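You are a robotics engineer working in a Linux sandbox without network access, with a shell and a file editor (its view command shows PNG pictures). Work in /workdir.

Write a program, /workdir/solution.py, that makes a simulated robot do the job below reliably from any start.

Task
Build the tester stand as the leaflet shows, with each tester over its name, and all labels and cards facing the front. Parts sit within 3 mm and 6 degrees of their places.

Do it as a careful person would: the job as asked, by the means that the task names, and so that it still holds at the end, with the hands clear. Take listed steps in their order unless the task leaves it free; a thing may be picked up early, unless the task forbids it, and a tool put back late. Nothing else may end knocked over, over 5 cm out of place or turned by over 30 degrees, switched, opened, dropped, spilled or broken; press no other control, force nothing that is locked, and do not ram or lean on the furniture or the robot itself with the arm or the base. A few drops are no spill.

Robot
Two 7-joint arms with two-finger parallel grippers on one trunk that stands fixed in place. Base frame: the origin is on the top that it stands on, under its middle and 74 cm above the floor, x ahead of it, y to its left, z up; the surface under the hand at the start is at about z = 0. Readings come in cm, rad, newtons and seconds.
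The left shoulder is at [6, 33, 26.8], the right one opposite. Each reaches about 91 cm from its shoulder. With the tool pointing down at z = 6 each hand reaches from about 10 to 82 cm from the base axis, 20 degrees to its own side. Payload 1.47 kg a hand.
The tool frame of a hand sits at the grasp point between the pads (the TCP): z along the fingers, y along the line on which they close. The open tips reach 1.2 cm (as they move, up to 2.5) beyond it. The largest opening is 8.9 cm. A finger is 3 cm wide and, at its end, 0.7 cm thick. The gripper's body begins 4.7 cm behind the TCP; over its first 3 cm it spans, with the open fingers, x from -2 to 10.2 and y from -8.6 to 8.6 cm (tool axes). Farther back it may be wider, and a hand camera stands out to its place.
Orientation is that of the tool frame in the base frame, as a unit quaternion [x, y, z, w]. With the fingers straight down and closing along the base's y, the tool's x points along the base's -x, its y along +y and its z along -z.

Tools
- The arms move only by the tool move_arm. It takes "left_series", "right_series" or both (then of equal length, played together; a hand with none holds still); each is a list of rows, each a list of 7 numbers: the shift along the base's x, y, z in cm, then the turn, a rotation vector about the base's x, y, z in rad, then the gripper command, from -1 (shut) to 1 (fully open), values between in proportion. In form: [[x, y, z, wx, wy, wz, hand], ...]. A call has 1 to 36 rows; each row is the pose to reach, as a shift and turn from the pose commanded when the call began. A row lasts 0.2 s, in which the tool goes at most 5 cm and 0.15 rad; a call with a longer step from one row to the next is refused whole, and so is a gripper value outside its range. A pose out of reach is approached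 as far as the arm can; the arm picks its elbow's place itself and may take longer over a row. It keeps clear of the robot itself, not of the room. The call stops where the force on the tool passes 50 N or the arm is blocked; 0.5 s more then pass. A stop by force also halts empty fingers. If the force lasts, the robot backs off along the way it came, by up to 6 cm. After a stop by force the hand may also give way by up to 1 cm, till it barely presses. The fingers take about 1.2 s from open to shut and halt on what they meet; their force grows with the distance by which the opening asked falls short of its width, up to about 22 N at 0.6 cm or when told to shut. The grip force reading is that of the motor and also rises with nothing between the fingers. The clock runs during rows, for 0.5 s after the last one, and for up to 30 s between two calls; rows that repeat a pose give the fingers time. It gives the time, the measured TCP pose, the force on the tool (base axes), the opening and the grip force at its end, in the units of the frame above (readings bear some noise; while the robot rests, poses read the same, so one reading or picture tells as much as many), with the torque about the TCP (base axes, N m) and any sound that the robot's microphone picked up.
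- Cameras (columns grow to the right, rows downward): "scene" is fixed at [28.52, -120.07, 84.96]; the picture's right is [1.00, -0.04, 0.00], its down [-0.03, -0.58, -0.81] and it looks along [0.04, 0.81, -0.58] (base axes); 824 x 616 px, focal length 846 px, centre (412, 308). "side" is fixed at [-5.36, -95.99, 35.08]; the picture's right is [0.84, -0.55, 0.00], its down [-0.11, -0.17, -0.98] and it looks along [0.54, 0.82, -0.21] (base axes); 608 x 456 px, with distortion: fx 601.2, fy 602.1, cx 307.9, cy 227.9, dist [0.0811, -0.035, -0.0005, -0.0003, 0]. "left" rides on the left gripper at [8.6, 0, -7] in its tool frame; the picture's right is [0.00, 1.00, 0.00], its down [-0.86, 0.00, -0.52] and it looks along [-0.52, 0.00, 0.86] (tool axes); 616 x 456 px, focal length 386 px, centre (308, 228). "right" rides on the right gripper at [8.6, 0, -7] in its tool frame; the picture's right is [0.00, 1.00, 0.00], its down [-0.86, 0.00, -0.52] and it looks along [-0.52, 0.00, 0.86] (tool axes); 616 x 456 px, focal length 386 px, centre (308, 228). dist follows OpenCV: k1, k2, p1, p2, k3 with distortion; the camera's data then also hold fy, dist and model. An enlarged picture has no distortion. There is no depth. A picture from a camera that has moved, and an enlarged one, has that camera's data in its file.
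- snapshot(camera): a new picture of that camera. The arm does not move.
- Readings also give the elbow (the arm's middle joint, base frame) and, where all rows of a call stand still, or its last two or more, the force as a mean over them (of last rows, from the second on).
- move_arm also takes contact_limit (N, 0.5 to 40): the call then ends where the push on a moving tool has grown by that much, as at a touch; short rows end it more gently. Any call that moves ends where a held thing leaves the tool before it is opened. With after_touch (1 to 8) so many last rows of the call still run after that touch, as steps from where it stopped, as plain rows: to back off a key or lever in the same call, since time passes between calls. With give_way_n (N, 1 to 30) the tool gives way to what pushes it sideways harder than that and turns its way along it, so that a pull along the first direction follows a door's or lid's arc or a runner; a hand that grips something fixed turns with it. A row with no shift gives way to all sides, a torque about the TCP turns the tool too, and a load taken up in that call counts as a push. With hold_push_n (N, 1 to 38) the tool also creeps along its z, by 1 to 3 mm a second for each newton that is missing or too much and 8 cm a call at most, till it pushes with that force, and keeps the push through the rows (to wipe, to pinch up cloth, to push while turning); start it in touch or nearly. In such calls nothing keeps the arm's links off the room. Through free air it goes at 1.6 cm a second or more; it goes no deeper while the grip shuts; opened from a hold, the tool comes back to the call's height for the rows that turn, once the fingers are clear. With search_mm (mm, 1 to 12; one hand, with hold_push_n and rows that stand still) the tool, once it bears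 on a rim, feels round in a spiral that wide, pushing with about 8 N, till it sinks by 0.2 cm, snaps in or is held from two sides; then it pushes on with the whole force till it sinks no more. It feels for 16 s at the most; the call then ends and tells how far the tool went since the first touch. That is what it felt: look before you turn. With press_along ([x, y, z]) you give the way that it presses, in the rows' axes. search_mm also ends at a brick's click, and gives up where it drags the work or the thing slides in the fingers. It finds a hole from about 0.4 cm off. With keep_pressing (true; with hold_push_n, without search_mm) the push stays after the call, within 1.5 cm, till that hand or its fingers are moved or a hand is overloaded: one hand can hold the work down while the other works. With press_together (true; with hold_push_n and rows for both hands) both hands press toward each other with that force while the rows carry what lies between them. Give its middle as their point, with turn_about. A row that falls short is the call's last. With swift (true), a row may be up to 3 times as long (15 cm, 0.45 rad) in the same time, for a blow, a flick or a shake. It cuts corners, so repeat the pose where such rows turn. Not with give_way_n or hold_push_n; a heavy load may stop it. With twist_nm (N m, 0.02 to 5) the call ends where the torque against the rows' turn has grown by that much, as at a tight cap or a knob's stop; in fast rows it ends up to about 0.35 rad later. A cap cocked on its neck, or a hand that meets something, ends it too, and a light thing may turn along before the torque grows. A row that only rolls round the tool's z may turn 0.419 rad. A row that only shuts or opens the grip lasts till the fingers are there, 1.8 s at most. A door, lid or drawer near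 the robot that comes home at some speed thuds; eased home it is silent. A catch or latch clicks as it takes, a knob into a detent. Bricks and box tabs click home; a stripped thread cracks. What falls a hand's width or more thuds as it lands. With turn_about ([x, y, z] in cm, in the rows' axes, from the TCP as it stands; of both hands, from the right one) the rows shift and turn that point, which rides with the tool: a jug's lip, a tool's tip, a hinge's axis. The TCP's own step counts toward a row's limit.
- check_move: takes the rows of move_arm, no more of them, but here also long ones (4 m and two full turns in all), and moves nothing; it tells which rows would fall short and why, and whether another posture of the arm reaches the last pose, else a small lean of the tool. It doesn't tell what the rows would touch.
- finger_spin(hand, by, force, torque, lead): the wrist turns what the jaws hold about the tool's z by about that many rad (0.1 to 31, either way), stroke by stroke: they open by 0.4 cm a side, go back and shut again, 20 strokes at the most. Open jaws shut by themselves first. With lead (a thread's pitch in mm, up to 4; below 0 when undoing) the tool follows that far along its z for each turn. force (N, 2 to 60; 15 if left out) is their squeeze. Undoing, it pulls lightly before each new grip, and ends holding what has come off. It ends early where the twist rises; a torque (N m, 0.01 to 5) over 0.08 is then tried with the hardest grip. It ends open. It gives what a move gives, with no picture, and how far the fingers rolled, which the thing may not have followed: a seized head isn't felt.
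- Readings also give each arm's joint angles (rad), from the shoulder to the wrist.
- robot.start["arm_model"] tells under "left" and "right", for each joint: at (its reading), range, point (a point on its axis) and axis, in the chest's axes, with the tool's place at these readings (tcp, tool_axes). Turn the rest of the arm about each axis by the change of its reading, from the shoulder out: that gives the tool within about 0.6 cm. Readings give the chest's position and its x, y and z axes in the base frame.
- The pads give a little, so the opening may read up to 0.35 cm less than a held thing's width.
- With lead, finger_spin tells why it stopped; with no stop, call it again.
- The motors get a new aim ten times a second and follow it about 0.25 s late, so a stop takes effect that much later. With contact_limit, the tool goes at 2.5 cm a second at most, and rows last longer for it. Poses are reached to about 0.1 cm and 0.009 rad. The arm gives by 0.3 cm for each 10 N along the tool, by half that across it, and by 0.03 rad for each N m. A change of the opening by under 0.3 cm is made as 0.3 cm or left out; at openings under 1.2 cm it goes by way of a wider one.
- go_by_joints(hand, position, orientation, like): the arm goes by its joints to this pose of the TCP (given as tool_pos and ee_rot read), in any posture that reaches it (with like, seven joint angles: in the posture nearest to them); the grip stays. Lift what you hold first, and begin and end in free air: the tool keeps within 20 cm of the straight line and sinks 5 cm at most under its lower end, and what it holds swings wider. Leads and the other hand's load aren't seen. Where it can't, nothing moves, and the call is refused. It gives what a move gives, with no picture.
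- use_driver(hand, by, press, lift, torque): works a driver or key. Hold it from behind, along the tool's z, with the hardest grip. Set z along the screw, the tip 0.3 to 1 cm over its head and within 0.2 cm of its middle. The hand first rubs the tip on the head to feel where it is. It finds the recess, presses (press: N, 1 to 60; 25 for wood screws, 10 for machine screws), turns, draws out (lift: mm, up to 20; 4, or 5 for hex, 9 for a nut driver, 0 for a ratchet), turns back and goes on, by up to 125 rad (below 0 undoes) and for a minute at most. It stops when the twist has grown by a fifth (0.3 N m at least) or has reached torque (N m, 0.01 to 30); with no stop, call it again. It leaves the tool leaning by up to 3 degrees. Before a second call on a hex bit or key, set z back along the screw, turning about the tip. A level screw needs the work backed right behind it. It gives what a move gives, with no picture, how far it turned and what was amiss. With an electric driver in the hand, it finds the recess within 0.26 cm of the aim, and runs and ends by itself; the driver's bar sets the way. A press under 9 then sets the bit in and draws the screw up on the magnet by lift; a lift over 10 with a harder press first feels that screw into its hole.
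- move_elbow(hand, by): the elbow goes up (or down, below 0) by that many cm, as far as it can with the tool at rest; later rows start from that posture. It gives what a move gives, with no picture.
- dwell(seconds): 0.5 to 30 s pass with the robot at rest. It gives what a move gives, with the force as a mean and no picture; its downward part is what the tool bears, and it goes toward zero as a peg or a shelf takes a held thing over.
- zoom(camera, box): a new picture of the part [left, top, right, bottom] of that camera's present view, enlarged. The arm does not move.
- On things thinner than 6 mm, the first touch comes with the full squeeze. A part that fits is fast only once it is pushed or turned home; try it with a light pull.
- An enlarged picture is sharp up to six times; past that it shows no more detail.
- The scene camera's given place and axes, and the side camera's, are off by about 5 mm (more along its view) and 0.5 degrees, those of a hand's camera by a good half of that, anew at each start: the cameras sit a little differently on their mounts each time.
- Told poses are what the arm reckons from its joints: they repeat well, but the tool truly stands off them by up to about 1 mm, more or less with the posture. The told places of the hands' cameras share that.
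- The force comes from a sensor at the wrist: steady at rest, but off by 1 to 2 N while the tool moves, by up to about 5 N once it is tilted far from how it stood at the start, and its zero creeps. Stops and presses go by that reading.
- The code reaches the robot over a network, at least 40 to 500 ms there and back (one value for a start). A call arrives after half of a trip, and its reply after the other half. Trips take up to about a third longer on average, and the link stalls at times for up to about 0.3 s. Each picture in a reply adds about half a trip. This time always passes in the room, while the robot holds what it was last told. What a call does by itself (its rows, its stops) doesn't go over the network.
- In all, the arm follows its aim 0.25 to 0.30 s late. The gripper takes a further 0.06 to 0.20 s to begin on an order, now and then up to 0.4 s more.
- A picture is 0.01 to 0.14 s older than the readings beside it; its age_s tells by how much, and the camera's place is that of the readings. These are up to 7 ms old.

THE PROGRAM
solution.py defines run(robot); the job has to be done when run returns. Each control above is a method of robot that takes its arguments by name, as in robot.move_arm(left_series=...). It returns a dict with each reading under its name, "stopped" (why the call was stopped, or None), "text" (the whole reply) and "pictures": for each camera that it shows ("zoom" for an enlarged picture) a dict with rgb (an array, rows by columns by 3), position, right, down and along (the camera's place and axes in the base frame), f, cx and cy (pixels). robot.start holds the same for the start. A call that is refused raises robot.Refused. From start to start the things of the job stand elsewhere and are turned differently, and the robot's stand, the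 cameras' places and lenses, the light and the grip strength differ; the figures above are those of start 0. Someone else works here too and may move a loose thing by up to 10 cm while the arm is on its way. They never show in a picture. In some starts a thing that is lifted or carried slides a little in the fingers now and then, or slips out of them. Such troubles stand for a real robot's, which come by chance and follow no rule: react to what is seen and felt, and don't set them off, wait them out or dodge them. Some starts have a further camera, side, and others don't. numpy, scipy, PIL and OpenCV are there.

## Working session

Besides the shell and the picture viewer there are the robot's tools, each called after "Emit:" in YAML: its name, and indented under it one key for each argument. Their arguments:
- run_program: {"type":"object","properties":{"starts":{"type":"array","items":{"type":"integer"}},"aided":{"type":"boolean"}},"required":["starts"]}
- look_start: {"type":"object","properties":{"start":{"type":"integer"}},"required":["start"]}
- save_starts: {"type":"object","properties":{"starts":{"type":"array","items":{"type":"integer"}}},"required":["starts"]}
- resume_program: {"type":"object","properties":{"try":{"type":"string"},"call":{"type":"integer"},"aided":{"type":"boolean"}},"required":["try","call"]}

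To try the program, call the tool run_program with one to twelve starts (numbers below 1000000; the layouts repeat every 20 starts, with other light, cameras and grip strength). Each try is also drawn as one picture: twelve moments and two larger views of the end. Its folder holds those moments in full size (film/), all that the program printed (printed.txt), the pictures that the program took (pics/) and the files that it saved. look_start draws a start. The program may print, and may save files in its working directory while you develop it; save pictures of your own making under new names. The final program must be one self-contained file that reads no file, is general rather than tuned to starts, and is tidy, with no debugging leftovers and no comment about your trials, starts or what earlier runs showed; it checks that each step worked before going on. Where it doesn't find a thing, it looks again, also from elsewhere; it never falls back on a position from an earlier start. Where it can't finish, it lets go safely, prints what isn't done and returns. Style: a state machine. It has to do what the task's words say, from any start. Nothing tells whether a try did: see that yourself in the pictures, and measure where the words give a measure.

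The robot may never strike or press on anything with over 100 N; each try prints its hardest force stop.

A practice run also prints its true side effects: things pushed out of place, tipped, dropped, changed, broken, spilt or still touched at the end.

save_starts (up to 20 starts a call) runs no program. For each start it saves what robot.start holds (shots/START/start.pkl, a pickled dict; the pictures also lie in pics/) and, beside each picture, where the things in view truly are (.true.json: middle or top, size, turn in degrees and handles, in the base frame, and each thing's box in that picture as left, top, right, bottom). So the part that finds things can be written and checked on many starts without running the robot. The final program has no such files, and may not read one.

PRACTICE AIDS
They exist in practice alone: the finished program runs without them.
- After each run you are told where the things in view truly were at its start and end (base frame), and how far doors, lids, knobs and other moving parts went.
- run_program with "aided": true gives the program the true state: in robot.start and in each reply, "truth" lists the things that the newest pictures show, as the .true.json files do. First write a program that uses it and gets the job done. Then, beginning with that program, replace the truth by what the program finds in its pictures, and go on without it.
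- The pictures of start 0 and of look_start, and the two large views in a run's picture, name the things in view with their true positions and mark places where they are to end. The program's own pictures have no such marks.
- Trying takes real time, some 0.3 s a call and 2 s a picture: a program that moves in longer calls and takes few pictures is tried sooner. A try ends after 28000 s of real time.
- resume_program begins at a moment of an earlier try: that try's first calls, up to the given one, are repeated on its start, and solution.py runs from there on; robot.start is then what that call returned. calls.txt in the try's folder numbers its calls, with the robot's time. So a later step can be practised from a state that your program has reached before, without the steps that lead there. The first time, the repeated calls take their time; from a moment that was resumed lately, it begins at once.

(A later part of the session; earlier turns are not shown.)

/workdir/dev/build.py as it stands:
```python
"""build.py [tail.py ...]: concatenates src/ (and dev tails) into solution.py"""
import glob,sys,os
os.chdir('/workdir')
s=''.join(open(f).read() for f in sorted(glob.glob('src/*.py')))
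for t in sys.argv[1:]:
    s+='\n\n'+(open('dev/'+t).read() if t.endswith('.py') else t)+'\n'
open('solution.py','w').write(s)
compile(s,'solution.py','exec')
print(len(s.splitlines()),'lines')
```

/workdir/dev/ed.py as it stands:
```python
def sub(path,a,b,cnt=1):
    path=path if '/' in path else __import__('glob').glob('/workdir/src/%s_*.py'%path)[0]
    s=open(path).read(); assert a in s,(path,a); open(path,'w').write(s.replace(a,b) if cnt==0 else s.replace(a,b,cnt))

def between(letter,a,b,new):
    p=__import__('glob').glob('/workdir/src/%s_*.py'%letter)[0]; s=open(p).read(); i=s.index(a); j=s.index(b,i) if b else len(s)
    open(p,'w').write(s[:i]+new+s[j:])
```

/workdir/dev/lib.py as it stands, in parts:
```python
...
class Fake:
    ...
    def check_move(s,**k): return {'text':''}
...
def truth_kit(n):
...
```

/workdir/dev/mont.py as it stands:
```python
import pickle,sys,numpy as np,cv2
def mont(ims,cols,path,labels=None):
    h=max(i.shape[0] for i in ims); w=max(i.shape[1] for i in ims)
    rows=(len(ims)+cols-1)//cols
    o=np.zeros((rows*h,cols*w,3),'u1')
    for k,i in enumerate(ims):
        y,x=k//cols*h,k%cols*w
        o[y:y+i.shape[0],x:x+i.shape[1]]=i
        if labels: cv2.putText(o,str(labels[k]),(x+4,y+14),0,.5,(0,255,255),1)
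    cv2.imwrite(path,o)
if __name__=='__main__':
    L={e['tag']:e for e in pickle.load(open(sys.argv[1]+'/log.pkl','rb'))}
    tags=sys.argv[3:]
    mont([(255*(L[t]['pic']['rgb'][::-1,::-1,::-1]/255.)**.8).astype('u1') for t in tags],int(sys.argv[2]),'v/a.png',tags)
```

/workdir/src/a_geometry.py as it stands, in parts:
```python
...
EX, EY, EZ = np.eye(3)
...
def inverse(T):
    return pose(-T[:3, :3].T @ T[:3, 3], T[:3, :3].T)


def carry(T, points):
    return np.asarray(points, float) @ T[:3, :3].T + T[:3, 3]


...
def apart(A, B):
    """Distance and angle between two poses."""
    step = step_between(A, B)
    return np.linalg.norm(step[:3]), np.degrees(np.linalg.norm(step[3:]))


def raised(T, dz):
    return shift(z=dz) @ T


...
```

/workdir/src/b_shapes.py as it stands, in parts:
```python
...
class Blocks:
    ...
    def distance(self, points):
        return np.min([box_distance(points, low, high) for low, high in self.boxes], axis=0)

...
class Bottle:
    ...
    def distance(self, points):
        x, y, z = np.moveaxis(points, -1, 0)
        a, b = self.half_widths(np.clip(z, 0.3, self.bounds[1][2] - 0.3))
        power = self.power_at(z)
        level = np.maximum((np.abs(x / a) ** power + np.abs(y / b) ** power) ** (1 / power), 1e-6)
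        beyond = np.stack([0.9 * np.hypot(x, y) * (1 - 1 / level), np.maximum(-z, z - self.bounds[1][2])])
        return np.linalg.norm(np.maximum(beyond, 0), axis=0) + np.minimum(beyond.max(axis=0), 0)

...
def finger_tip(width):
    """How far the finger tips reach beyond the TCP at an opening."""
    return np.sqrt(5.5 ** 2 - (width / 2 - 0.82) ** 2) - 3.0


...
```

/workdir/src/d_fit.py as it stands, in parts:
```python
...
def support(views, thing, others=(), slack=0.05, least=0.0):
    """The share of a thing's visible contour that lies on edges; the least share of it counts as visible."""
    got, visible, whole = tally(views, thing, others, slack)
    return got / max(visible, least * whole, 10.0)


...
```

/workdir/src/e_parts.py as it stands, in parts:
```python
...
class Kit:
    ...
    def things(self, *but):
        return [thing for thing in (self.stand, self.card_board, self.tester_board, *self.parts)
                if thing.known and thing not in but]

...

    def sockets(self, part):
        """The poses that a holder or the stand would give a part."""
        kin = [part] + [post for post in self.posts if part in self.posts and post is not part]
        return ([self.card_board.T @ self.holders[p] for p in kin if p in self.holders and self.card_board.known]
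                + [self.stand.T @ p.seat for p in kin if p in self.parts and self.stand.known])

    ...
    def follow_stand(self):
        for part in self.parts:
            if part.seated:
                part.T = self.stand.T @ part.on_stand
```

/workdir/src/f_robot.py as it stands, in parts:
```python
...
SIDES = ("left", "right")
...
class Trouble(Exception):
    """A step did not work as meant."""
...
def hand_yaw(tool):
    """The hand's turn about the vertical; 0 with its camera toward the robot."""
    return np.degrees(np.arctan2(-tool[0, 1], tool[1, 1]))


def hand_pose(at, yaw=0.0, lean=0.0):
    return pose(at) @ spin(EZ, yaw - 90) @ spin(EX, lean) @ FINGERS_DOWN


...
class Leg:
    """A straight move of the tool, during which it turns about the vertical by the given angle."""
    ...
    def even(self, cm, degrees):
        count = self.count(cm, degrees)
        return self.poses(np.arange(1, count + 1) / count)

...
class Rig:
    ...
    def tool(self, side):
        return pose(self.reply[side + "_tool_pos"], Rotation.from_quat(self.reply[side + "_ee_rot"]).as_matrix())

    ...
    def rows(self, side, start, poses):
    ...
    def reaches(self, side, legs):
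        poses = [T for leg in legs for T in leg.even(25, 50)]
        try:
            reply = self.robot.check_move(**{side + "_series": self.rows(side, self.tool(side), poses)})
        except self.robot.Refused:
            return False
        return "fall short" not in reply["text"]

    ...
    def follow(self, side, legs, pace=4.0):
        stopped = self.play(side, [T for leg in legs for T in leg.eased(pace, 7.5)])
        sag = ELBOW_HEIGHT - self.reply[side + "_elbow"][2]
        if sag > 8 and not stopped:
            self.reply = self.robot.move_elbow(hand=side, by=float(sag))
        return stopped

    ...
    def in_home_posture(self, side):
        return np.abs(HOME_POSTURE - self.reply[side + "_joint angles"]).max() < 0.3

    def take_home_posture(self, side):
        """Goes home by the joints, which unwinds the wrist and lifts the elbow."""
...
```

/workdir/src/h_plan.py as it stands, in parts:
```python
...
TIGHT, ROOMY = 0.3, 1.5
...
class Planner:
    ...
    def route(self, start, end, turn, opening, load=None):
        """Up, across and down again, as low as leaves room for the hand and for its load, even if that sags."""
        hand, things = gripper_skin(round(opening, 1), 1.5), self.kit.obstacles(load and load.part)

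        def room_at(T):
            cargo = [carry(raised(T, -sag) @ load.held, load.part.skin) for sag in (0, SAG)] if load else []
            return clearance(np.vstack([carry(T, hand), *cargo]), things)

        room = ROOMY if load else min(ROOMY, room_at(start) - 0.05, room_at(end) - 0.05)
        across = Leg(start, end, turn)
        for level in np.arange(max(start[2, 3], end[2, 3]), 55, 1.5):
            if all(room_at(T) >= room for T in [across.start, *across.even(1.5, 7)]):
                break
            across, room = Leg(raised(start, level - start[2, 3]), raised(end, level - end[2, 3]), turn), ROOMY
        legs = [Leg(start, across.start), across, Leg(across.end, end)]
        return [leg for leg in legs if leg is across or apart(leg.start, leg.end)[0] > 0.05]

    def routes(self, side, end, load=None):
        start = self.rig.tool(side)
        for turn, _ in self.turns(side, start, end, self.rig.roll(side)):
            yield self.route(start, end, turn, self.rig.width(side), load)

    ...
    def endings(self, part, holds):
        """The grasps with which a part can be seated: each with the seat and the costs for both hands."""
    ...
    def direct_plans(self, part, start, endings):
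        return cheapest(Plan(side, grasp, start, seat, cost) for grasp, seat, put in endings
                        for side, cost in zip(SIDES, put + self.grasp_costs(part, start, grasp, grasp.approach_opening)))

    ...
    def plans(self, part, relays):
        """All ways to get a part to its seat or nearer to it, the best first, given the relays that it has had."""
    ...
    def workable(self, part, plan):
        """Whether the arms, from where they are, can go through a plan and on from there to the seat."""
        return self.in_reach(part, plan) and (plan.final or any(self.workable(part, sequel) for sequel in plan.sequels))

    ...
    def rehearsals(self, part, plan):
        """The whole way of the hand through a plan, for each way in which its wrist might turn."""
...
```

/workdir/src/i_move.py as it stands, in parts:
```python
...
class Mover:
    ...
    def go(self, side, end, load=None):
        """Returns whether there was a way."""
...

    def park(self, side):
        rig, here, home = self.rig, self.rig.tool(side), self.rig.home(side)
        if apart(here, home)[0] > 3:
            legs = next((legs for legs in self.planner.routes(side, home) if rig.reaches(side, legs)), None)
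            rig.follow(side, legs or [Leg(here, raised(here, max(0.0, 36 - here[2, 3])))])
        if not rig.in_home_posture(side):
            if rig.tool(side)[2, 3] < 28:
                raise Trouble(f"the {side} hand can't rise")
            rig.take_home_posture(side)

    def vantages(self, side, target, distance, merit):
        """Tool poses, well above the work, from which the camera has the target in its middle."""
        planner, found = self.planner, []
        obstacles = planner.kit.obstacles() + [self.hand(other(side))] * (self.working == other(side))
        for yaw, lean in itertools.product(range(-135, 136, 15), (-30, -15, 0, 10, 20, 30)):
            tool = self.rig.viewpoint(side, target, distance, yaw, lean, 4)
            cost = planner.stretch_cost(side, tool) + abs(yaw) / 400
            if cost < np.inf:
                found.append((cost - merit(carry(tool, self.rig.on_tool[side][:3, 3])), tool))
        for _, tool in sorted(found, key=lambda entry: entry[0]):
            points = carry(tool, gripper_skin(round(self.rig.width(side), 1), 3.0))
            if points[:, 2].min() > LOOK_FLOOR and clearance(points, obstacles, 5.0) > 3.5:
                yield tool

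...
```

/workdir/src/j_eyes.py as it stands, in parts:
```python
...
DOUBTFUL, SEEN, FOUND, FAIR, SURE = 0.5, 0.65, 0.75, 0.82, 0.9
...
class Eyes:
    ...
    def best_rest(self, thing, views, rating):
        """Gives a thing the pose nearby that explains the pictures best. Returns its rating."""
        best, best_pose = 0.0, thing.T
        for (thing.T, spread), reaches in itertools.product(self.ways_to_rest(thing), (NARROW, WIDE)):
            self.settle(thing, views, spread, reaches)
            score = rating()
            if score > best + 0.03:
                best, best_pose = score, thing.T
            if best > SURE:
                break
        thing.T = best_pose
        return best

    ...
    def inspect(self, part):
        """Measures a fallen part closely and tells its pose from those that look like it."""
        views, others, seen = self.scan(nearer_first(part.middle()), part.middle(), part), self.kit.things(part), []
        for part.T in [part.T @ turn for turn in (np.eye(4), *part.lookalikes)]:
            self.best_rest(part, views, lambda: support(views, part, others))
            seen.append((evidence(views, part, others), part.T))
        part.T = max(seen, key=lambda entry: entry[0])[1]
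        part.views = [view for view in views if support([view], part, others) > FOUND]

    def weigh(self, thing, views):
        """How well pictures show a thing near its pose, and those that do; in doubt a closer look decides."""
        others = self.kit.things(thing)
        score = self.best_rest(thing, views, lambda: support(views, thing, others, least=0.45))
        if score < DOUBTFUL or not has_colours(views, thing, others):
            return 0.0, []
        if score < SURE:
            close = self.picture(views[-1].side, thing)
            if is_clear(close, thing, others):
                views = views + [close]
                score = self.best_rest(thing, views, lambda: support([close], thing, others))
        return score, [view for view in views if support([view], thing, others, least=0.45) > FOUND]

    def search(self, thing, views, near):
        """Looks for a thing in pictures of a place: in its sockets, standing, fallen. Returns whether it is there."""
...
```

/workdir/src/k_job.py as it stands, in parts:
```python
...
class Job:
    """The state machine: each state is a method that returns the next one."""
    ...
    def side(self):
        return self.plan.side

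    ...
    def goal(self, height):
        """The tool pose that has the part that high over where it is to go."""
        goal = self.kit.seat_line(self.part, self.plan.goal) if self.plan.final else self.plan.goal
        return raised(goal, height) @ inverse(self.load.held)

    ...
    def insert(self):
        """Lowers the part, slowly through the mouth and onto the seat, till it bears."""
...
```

View /workdir/v/a.png

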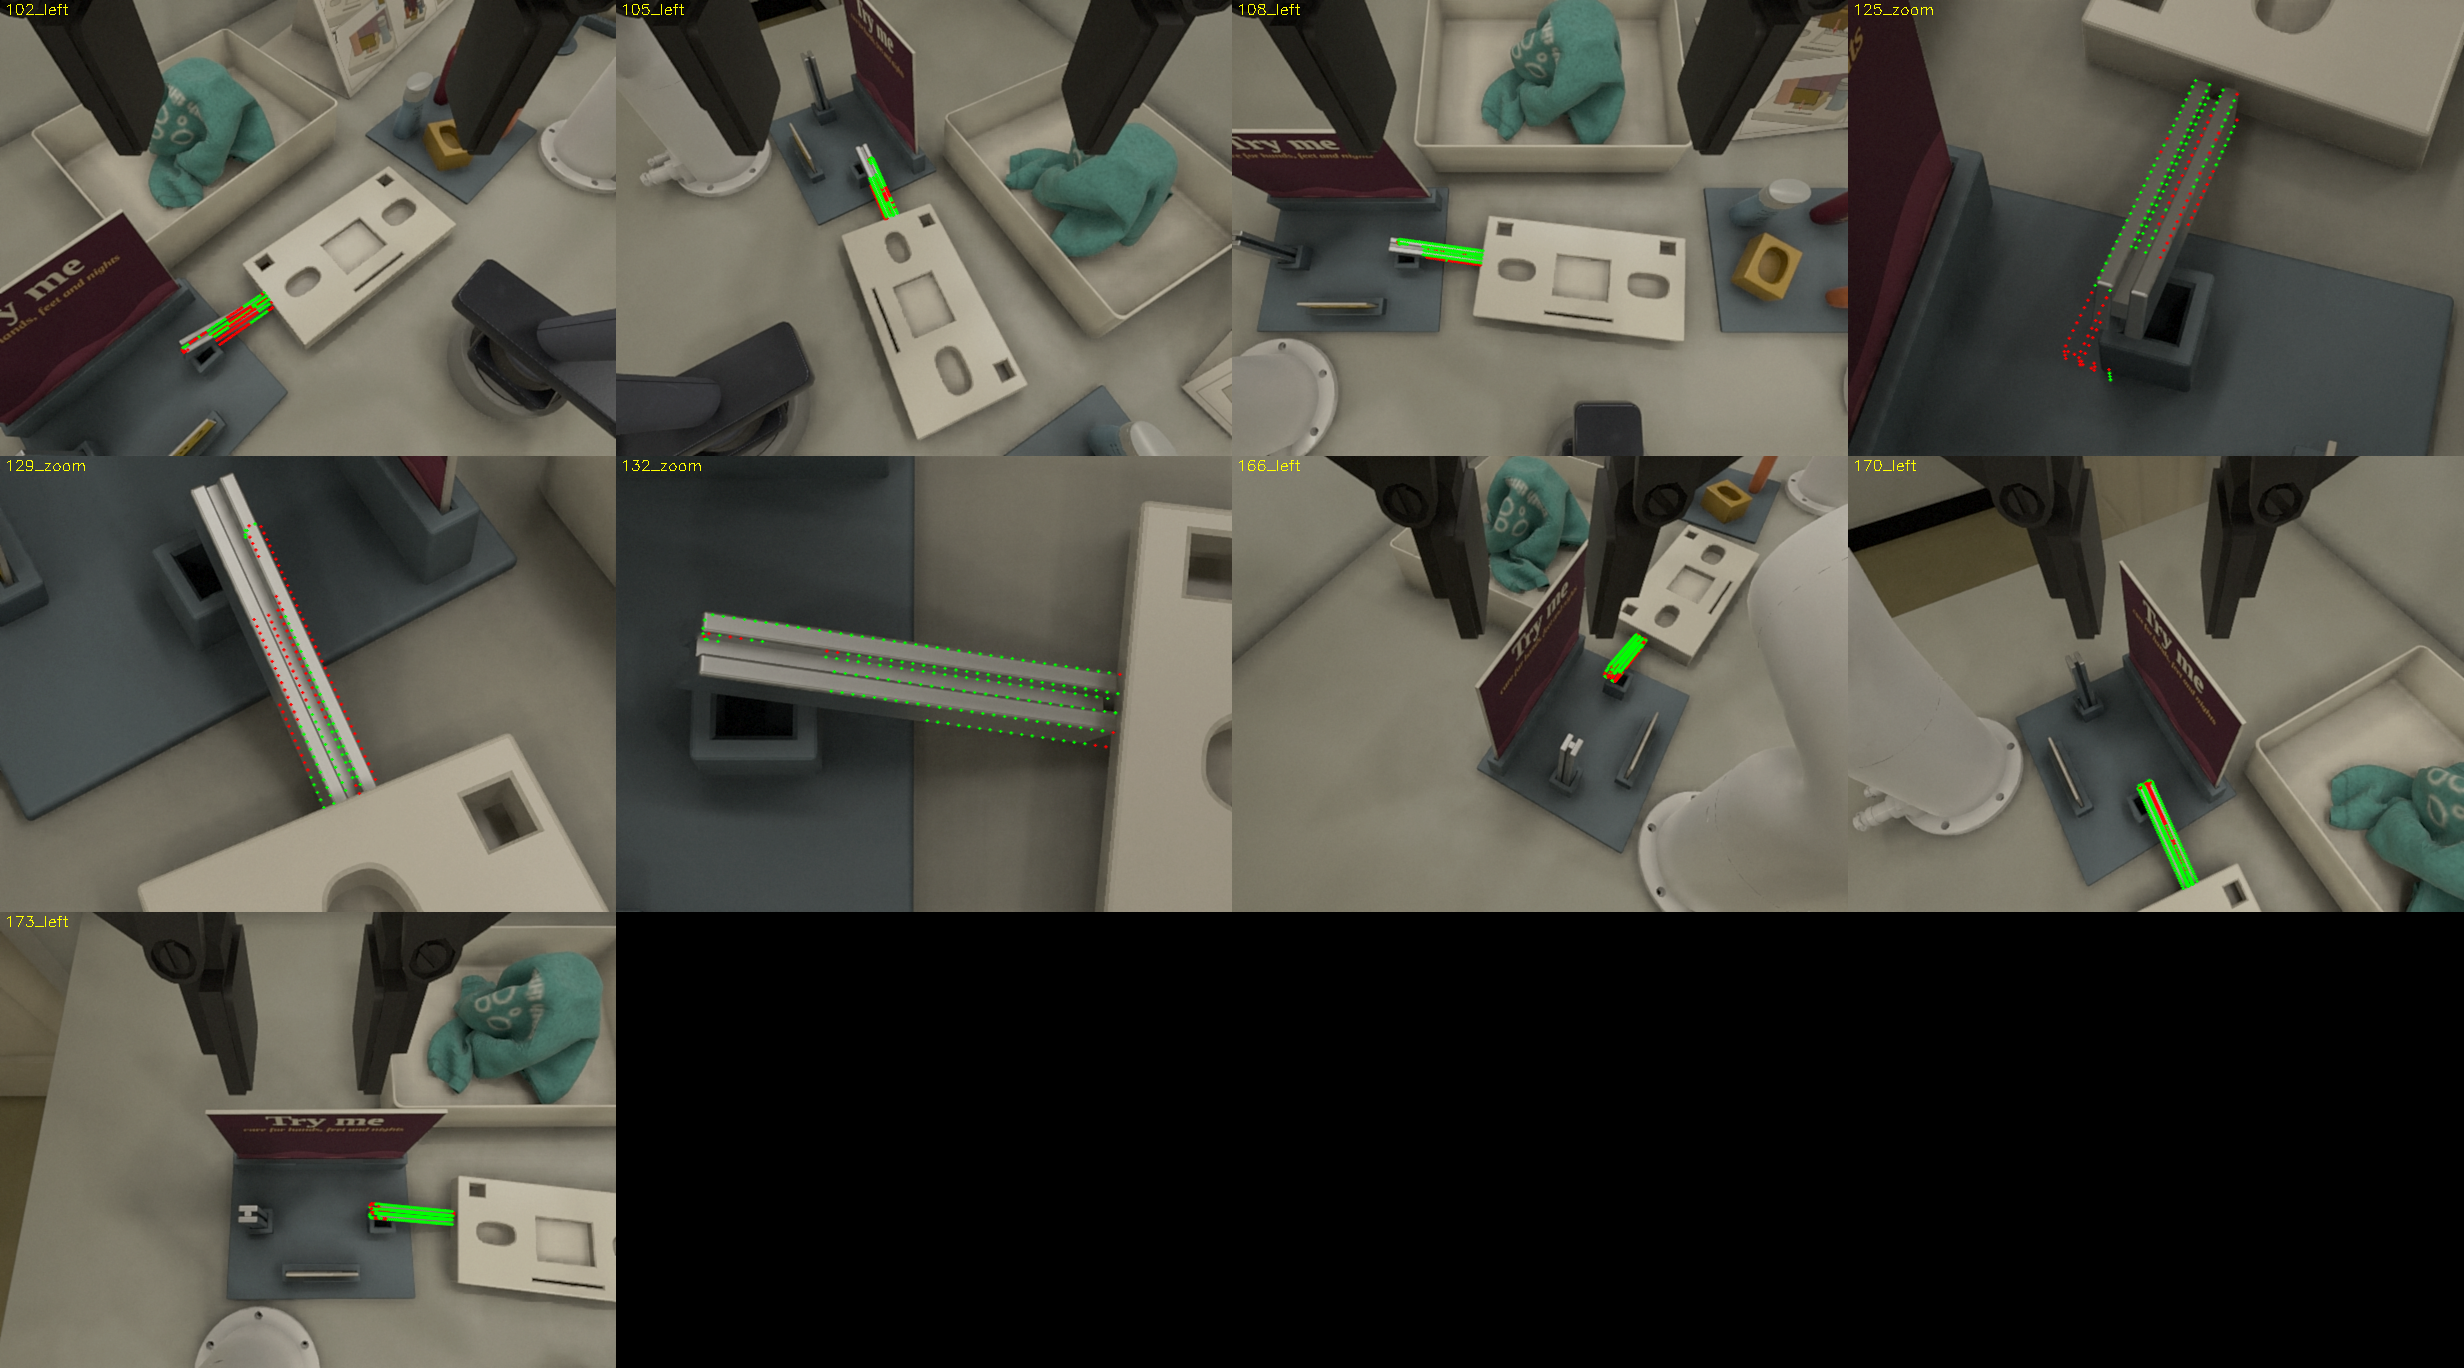

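```bash
cd /workdir; python3 - <<'E'
import sys; sys.path.insert(0,'dev')
from ed import *
between('h','        across = Leg(start, end, turn)\n','        legs = [Leg(start, across.start)','''        for level in np.arange(min(start[2, 3], end[2, 3]), 55, 1.5):
            across = Leg(*(raised(T, max(0.0, level - T[2, 3])) for T in (start, end)), turn)
            if all(room_at(T) >= room for T in [across.start, *across.even(1.5, 7)]):
                break
            room = ROOMY
''')
between('i','    def park(self, side):','    def vantages(','''    def go_home(self, side):
        """Returns whether there was a way."""
        rig, home = self.rig, self.rig.home(side)
        if apart(rig.tool(side), home)[0] < 3:
            return True
        legs = next((legs for legs in self.planner.routes(side, home) if rig.reaches(side, legs)), None)
        return bool(legs) and not rig.follow(side, legs)

    def park(self, side):
        """Brings an arm home, if need be after the other one, or else by its joints from high above the work."""
        rig = self.rig
        if not (self.go_home(side) or self.working != other(side) and self.go_home(other(side)) and self.go_home(side)):
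            here = rig.tool(side)
            rig.follow(side, [Leg(here, raised(here, max(0.0, 36 - here[2, 3])))])
        if not rig.in_home_posture(side):
            if rig.tool(side)[2, 3] < 28:
                raise Trouble(f"the {side} hand can't rise")
            rig.take_home_posture(side)

''')
sub('j','''            score = rating()
            if score > best + 0.03:''','''            score = rating()
            if score > best + 0.03 and self.kit.has_room(thing):''')
sub('e','''    def sockets(self, part):''','''    def has_room(self, thing):
        """Whether a fallen thing's pose is possible, in that it does not reach deep into another thing."""
        core = carry(thing.T, thing.skin)
        return not thing.fallen or all(other.shape.distance(carry(inverse(other.T), core)).min() > -0.4
                                       for other in self.things(thing))

    def sockets(self, part):''')
sub('j','''                views = views + [close]
                score = self.best_rest(thing, views, lambda: support([close], thing, others))
''','''                wide, views = views, views + [close]
                score = self.best_rest(thing, views, lambda: np.average(
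                    [support(wide, thing, others, least=0.45), support([close], thing, others)], weights=(1, 2)))
''')
sub('j','''        part.views = [view for view in views if support([view], part, others) > FOUND]
''','''        part.views = [view for view in views if support([view], part, others) > FOUND]
        if len(part.views) < 2:
            part.known = False
            raise Trouble(f"it is not clear how the {part.name} lies")
''')
E
cat > dev/reach.py <<'E'
import glob,json,time
NAMES={'stand':'tester stand','night lotion':'night lotion tester','foot talc':'foot talc tester','hand lotion':'hand lotion tester'}
exec(open('/workdir/dev/lib.py').read().split("NAMES=")[1].split('\n',1)[1].split('@functools')[0])
OUT=open('reach.txt','w')
def desc(p):
    g=p.grasp.tool
    return '%s%.1f %.0f>%.0f/%.0f'%(p.side[0].upper(),p.cost,hand_yaw(p.start@g),hand_yaw(p.goal@g),np.degrees(np.arcsin(-g[2,0])))+('' if p.final else '@(%.0f,%.0f)'%tuple(p.goal[:2,3]))
def run(robot):
    job=Job(robot); rig=job.rig
    for s in SIDES: job.mover.park(s)
    for n in LAYOUTS:
        kit=truth_kit(n); pl=Planner(rig,kit); o=[]
        for part in kit.parts:
            k=0
            while part.known and (ONLY is None or part.name in ONLY):
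                for i,p in enumerate(pl.plans(part,k)):
                    if pl.workable(part,p): break
                else: o.append(part.name[:2]+' NONE'); break
                o.append('%s[%d] %s'%(part.name[:2],i,desc(p)) if i or not p.final else '.'); k+=1
                if p.final or k>2: break
                part.T=p.goal
            part.known=True; part.on_stand=part.seat; kit.follow_stand()
        print(n,' '.join(o),file=OUT,flush=True)
E
python3 dev/build.py reach.py "LAYOUTS=range(20); ONLY=None"
```

```text
2224 lines
```

Emit:
run_program:
  starts: [0]
  aided: true

```text
start 0: the program ran to its end; ended at 366 s after 243 calls; force stops 0; side effects: none; picture: runs/019_start0/film.png
truly, at the start (base frame, cm): tester stand middle [27.4, -1.3, 1.2], turned -88.0 degrees; plinth middle [25.0, -17.7, 2.2], turned -179.0 degrees; night lotion tester middle [36.3, -28.3, 5.9], turned -90.0 degrees; hand lotion tester middle [26.7, -28.3, 5.4], turned -90.0 degrees; foot talc tester middle [36.3, -19.0, 4.8], turned -90.0 degrees; grooved post middle [31.0, 35.4, 5.8], turned -93.0 degrees; grooved post middle [30.3, 22.4, 5.8], turned -93.0 degrees; header card middle [37.3, 28.5, 9.3], turned -93.0 degrees; price ticket middle [25.4, 29.2, 2.7], turned -93.0 degrees; tester board middle [31.5, -23.5, 0.3], turned -90.0 degrees; tester stand leaflet middle [60.8, -35.9, 13.3], turned -92.0 degrees; baby t-shirt middle [54.1, 3.0, 3.8], its own corners (two of the hem, then the upper outer ends) [[49.3, -0.6, 0.6], [52.6, 0.8, 0.6], [62.3, -2.1, 1.1], [50.5, 12.2, 0.5]], the middle of its top edge [62.2, 7.5, 1.1], 24% lying open; card board middle [31.2, 28.9, 1.9], turned -93.0 degrees; linen basket middle [53.5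, 4.0, 3.5], turned -90.0 degrees
truly, at the end (base frame, cm): tester stand middle [27.4, -1.3, 1.2], turned -88.0 degrees; plinth middle [25.0, -17.7, 2.2], turned -179.0 degrees; night lotion tester middle [36.3, -28.3, 5.9], turned -90.0 degrees; hand lotion tester middle [26.7, -28.3, 5.4], turned -90.0 degrees; foot talc tester middle [36.3, -19.0, 4.8], turned -90.0 degrees; grooved post middle [31.0, 35.4, 5.8], turned -93.0 degrees; grooved post middle [30.3, 22.4, 5.8], turned -93.0 degrees; header card middle [37.3, 28.5, 9.3], turned -93.0 degrees; pump head middle [31.0, -72.0, 18.9], turned -90.0 degrees; screw collar middle [31.0, -70.0, 13.5], turned -90.0 degrees; lotion pump middle [31.0, -70.0, 12.0], turned -90.0 degrees; bulk lotion bottle middle [31.0, -70.0, 6.9], turned -90.0 degrees; tester stand leaflet middle [60.8, -35.9, 13.3], turned -92.0 degrees; card board middle [31.2, 28.9, 1.9], turned -93.0 degrees
```

```bash
cd /workdir; cat runs/019_start0/reach.txt
```

```text
0 . . . . . . . .
1 . . . . ni[2] R3.0 0>-7/15 fo[0] R4.0 -141>180/-0@(14,20) . . .
2 . . . . . . . .
3 . . . . . fo[0] L3.9 -34>90/-0@(32,-19) . ha[0] L3.1 -180>90/-0@(14,-14) . .
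4 . . . . . ha[14] L4.1 86>45/-30@(28,-29) . .
5 . . . . ni[0] R2.4 -93>-0/-0@(28,-15) . . ha[0] L3.1 5>0/-0@(32,-6) . pr NONE
6 . . . pl[0] L3.8 148>45/-15@(18,-20) . . . ha[0] L4.0 -180>-135/25@(22,29) ha[2] R1.4 45>-7/30 .
7 . . . . . . ha[0] L3.1 172>135/-0@(28,-16) . .
8 . . . . ni[0] R2.4 137>135/-0@(32,-7) . . . .
9 . . . . . . ha[0] L3.4 89>-0/-15@(19,-21) . .
10 . . . . . . ha[0] R3.3 -180>135/15@(32,-35) . .
11 . . . . . . ha[0] L3.6 -75>-135/20@(30,-24) . .
12 . . . pl[0] L3.3 5>-45/-0@(28,-20) . . . ha[0] L3.3 83>90/-15@(37,-25) . .
13 . le[1] L2.5 89>-92/-45 . . . . ha[0] L3.3 79>45/-15@(28,-16) . .
14 . . . . . . . .
15 . . . . . . . .
16 . . . . . . . .
17 . . . . . fo[0] L3.1 167>-45/-0@(28,-21) . ha[0] L3.2 -179>90/-0@(14,-12) . .
18 . . . pl[0] L3.3 1>-135/-0@(20,-16) . . . ha[1] R3.3 -176>135/15@(33,-34) . .
19 . . . . . . . .
```

```bash
cd /workdir; cat > dev/reach2.py <<'E'
import re
def run(robot):
    job=Job(robot); rig=job.rig
    for s in SIDES: job.mover.park(s)
    kit=truth_kit(5); pl=Planner(rig,kit)
    for part in kit.parts[:-1]: part.known=True; part.on_stand=part.seat
    kit.follow_stand(); part=kit.ticket
    pl.stretch_cost=lambda side,tool: 0.0
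    plans=pl.direct_plans(part,part.T,pl.endings(part,part.grasps))
    def trial(tag,side):
        print(tag,file=OUT)
        for p in plans:
            if p.side!=side: continue
            o=[]
            for legs in pl.rehearsals(part,p):
                poses=[T for leg in legs for T in leg.even(25,50)]
                t=robot.check_move(**{side+'_series':rig.rows(side,rig.tool(side),poses)})['text']
                m=re.search(r'\(row (\d+): ([^;]*); short by ([\d.]+) cm',t)
                o.append('%s/%d %s %s'%(m[1],len(poses),m[2].replace('the arm would meet ','').replace(' (1 is at the shoulder)','')[:14],m[3]) if m else 'OK')
            print('  ',desc(p),'x%.1f'%carry(p.grasp.tool,EZ*(finger_tip(.2)-.6))[0],o,file=OUT,flush=True)
    trial('right, base','right'); trial('left, base','left')
    job.mover.go('left',hand_pose((15,68,42),90)); print(rig.reply['left_elbow'],file=OUT)
    trial('right, left far','right')
E
python3 dev/build.py reach.py reach2.py
```

```text
2247 lines
```

Emit:
run_program:
  starts: [5]
  aided: true

```text
start 5: the program ran to its end; ended at 41 s after 38 calls; force stops 0; side effects: none; picture: runs/020_start5/film.png
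truly, at the start (base frame, cm): tester stand middle [23.4, 13.5, 1.2], turned -89.0 degrees; plinth middle [22.1, -5.2, 2.2], turned -148.0 degrees; night lotion tester middle [31.6, -15.1, 5.9], turned 87.0 degrees; hand lotion tester middle [21.7, -17.5, 5.4], turned -85.0 degrees; foot talc tester middle [30.5, -7.4, 4.8], turned -85.0 degrees; grooved post middle [26.0, 43.0, 5.8], turned -90.0 degrees; grooved post middle [26.0, 30.0, 5.8], turned -90.0 degrees; header card middle [32.7, 36.5, 9.3], turned -90.0 degrees; price ticket middle [20.7, 36.5, 2.7], turned -90.0 degrees; baby t-shirt middle [49.1, 12.9, 3.8], its own corners (two of the hem, then the upper outer ends) [[44.3, 9.4, 0.6], [47.6, 10.8, 0.6], [57.3, 7.9, 1.1], [45.5, 22.2, 0.5]], the middle of its top edge [57.2, 17.4, 1.1], 24% lying open; linen basket middle [48.5, 14.0, 3.5], turned -90.0 degrees; card board middle [26.5, 36.5, 1.9], turned -90.0 degrees; tester stand leaflet middle [54.7, -24.9, 13.3], turned -95.0 degrees; tester board middle [26.1, -12.3, 0.3], turned -85.0 degrees
truly, at the end (base frame, cm): tester stand middle [23.4, 13.5, 1.2], turned -89.0 degrees; plinth middle [22.1, -5.2, 2.2], turned -148.0 degrees; night lotion tester middle [31.6, -15.1, 5.9], turned 87.0 degrees; hand lotion tester middle [21.7, -17.5, 5.4], turned -85.0 degrees; foot talc tester middle [30.5, -7.4, 4.8], turned -85.0 degrees; grooved post middle [26.0, 43.0, 5.8], turned -90.0 degrees; grooved post middle [26.0, 30.0, 5.8], turned -90.0 degrees; header card middle [32.7, 36.5, 9.3], turned -90.0 degrees; price ticket middle [20.7, 36.5, 2.7], turned -90.0 degrees; pump head middle [26.0, -62.0, 18.9], turned -90.0 degrees; screw collar middle [26.0, -60.0, 13.5], turned -90.0 degrees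; lotion pump middle [26.0, -60.0, 12.0], turned -90.0 degrees; bulk lotion bottle middle [26.0, -60.0, 6.9], turned -90.0 degrees; tester stand leaflet middle [54.7, -24.9, 13.3], turned -95.0 degrees
```

```bash
cd /workdir; cat runs/020_start5/reach.txt | cut -c1-150
```

```text
right, base
   R2.7 -90>-89/12 x-2.4 ['4/11 the other arm 9.5']
   R2.8 -90>-89/12 x-2.8 ['4/11 the arm is str 9.9']
   R2.9 -90>-89/-18 x2.4 ['4/11 the other arm 0.8']
   R3.4 90>91/12 x2.4 ['4/11 the other arm 3.7', '4/18 the other arm 3.7', '5/12 the other arm 1.4', '5/19 the other arm 1.4']
   R3.9 90>91/12 x2.8 ['4/11 the other arm 3.3', '4/18 the other arm 3.3', '5/12 the other arm 1.1', '5/19 the other arm 1.1']
left, base
   L2.7 -90>-89/12 x-2.4 ["9/11 the robot's bo 19.7", "13/18 the robot's bo 0.7"]
   L2.8 -90>-89/12 x-2.8 ["9/11 the robot's bo 19.4", '18/18 joint 2, 7 at  2.5']
   L2.9 -90>-89/-18 x2.4 ["5/11 the robot's bo 0.8", "5/18 the robot's bo 0.8"]
   L3.4 90>91/12 x2.4 ["2/8 the robot's bo 0.6"]
   L3.9 90>91/12 x2.8 ["3/8 the robot's bo 8.2"]
[-11.82, 40.92, 49.32]
right, left far
   R2.7 -90>-89/12 x-2.4 ['4/11 the arm is str 9.2']
   R2.8 -90>-89/12 x-2.8 ['4/11 the arm is str 9.6']
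   R2.9 -90>-89/-18 x2.4 ['5/11 the other arm 1.0']
   R3.4 90>91/12 x2.4 ['4/11 the other arm 2.7', '4/18 the other arm 2.7', '5/12 the other arm 0.7', '5/19 the other arm 0.7']
   R3.9 90>91/12 x2.8 ['4/11 the other arm 2.1', '4/18 the other arm 2.1', '6/12 the other arm 1.0', '6/19 the other arm 1.0']
```

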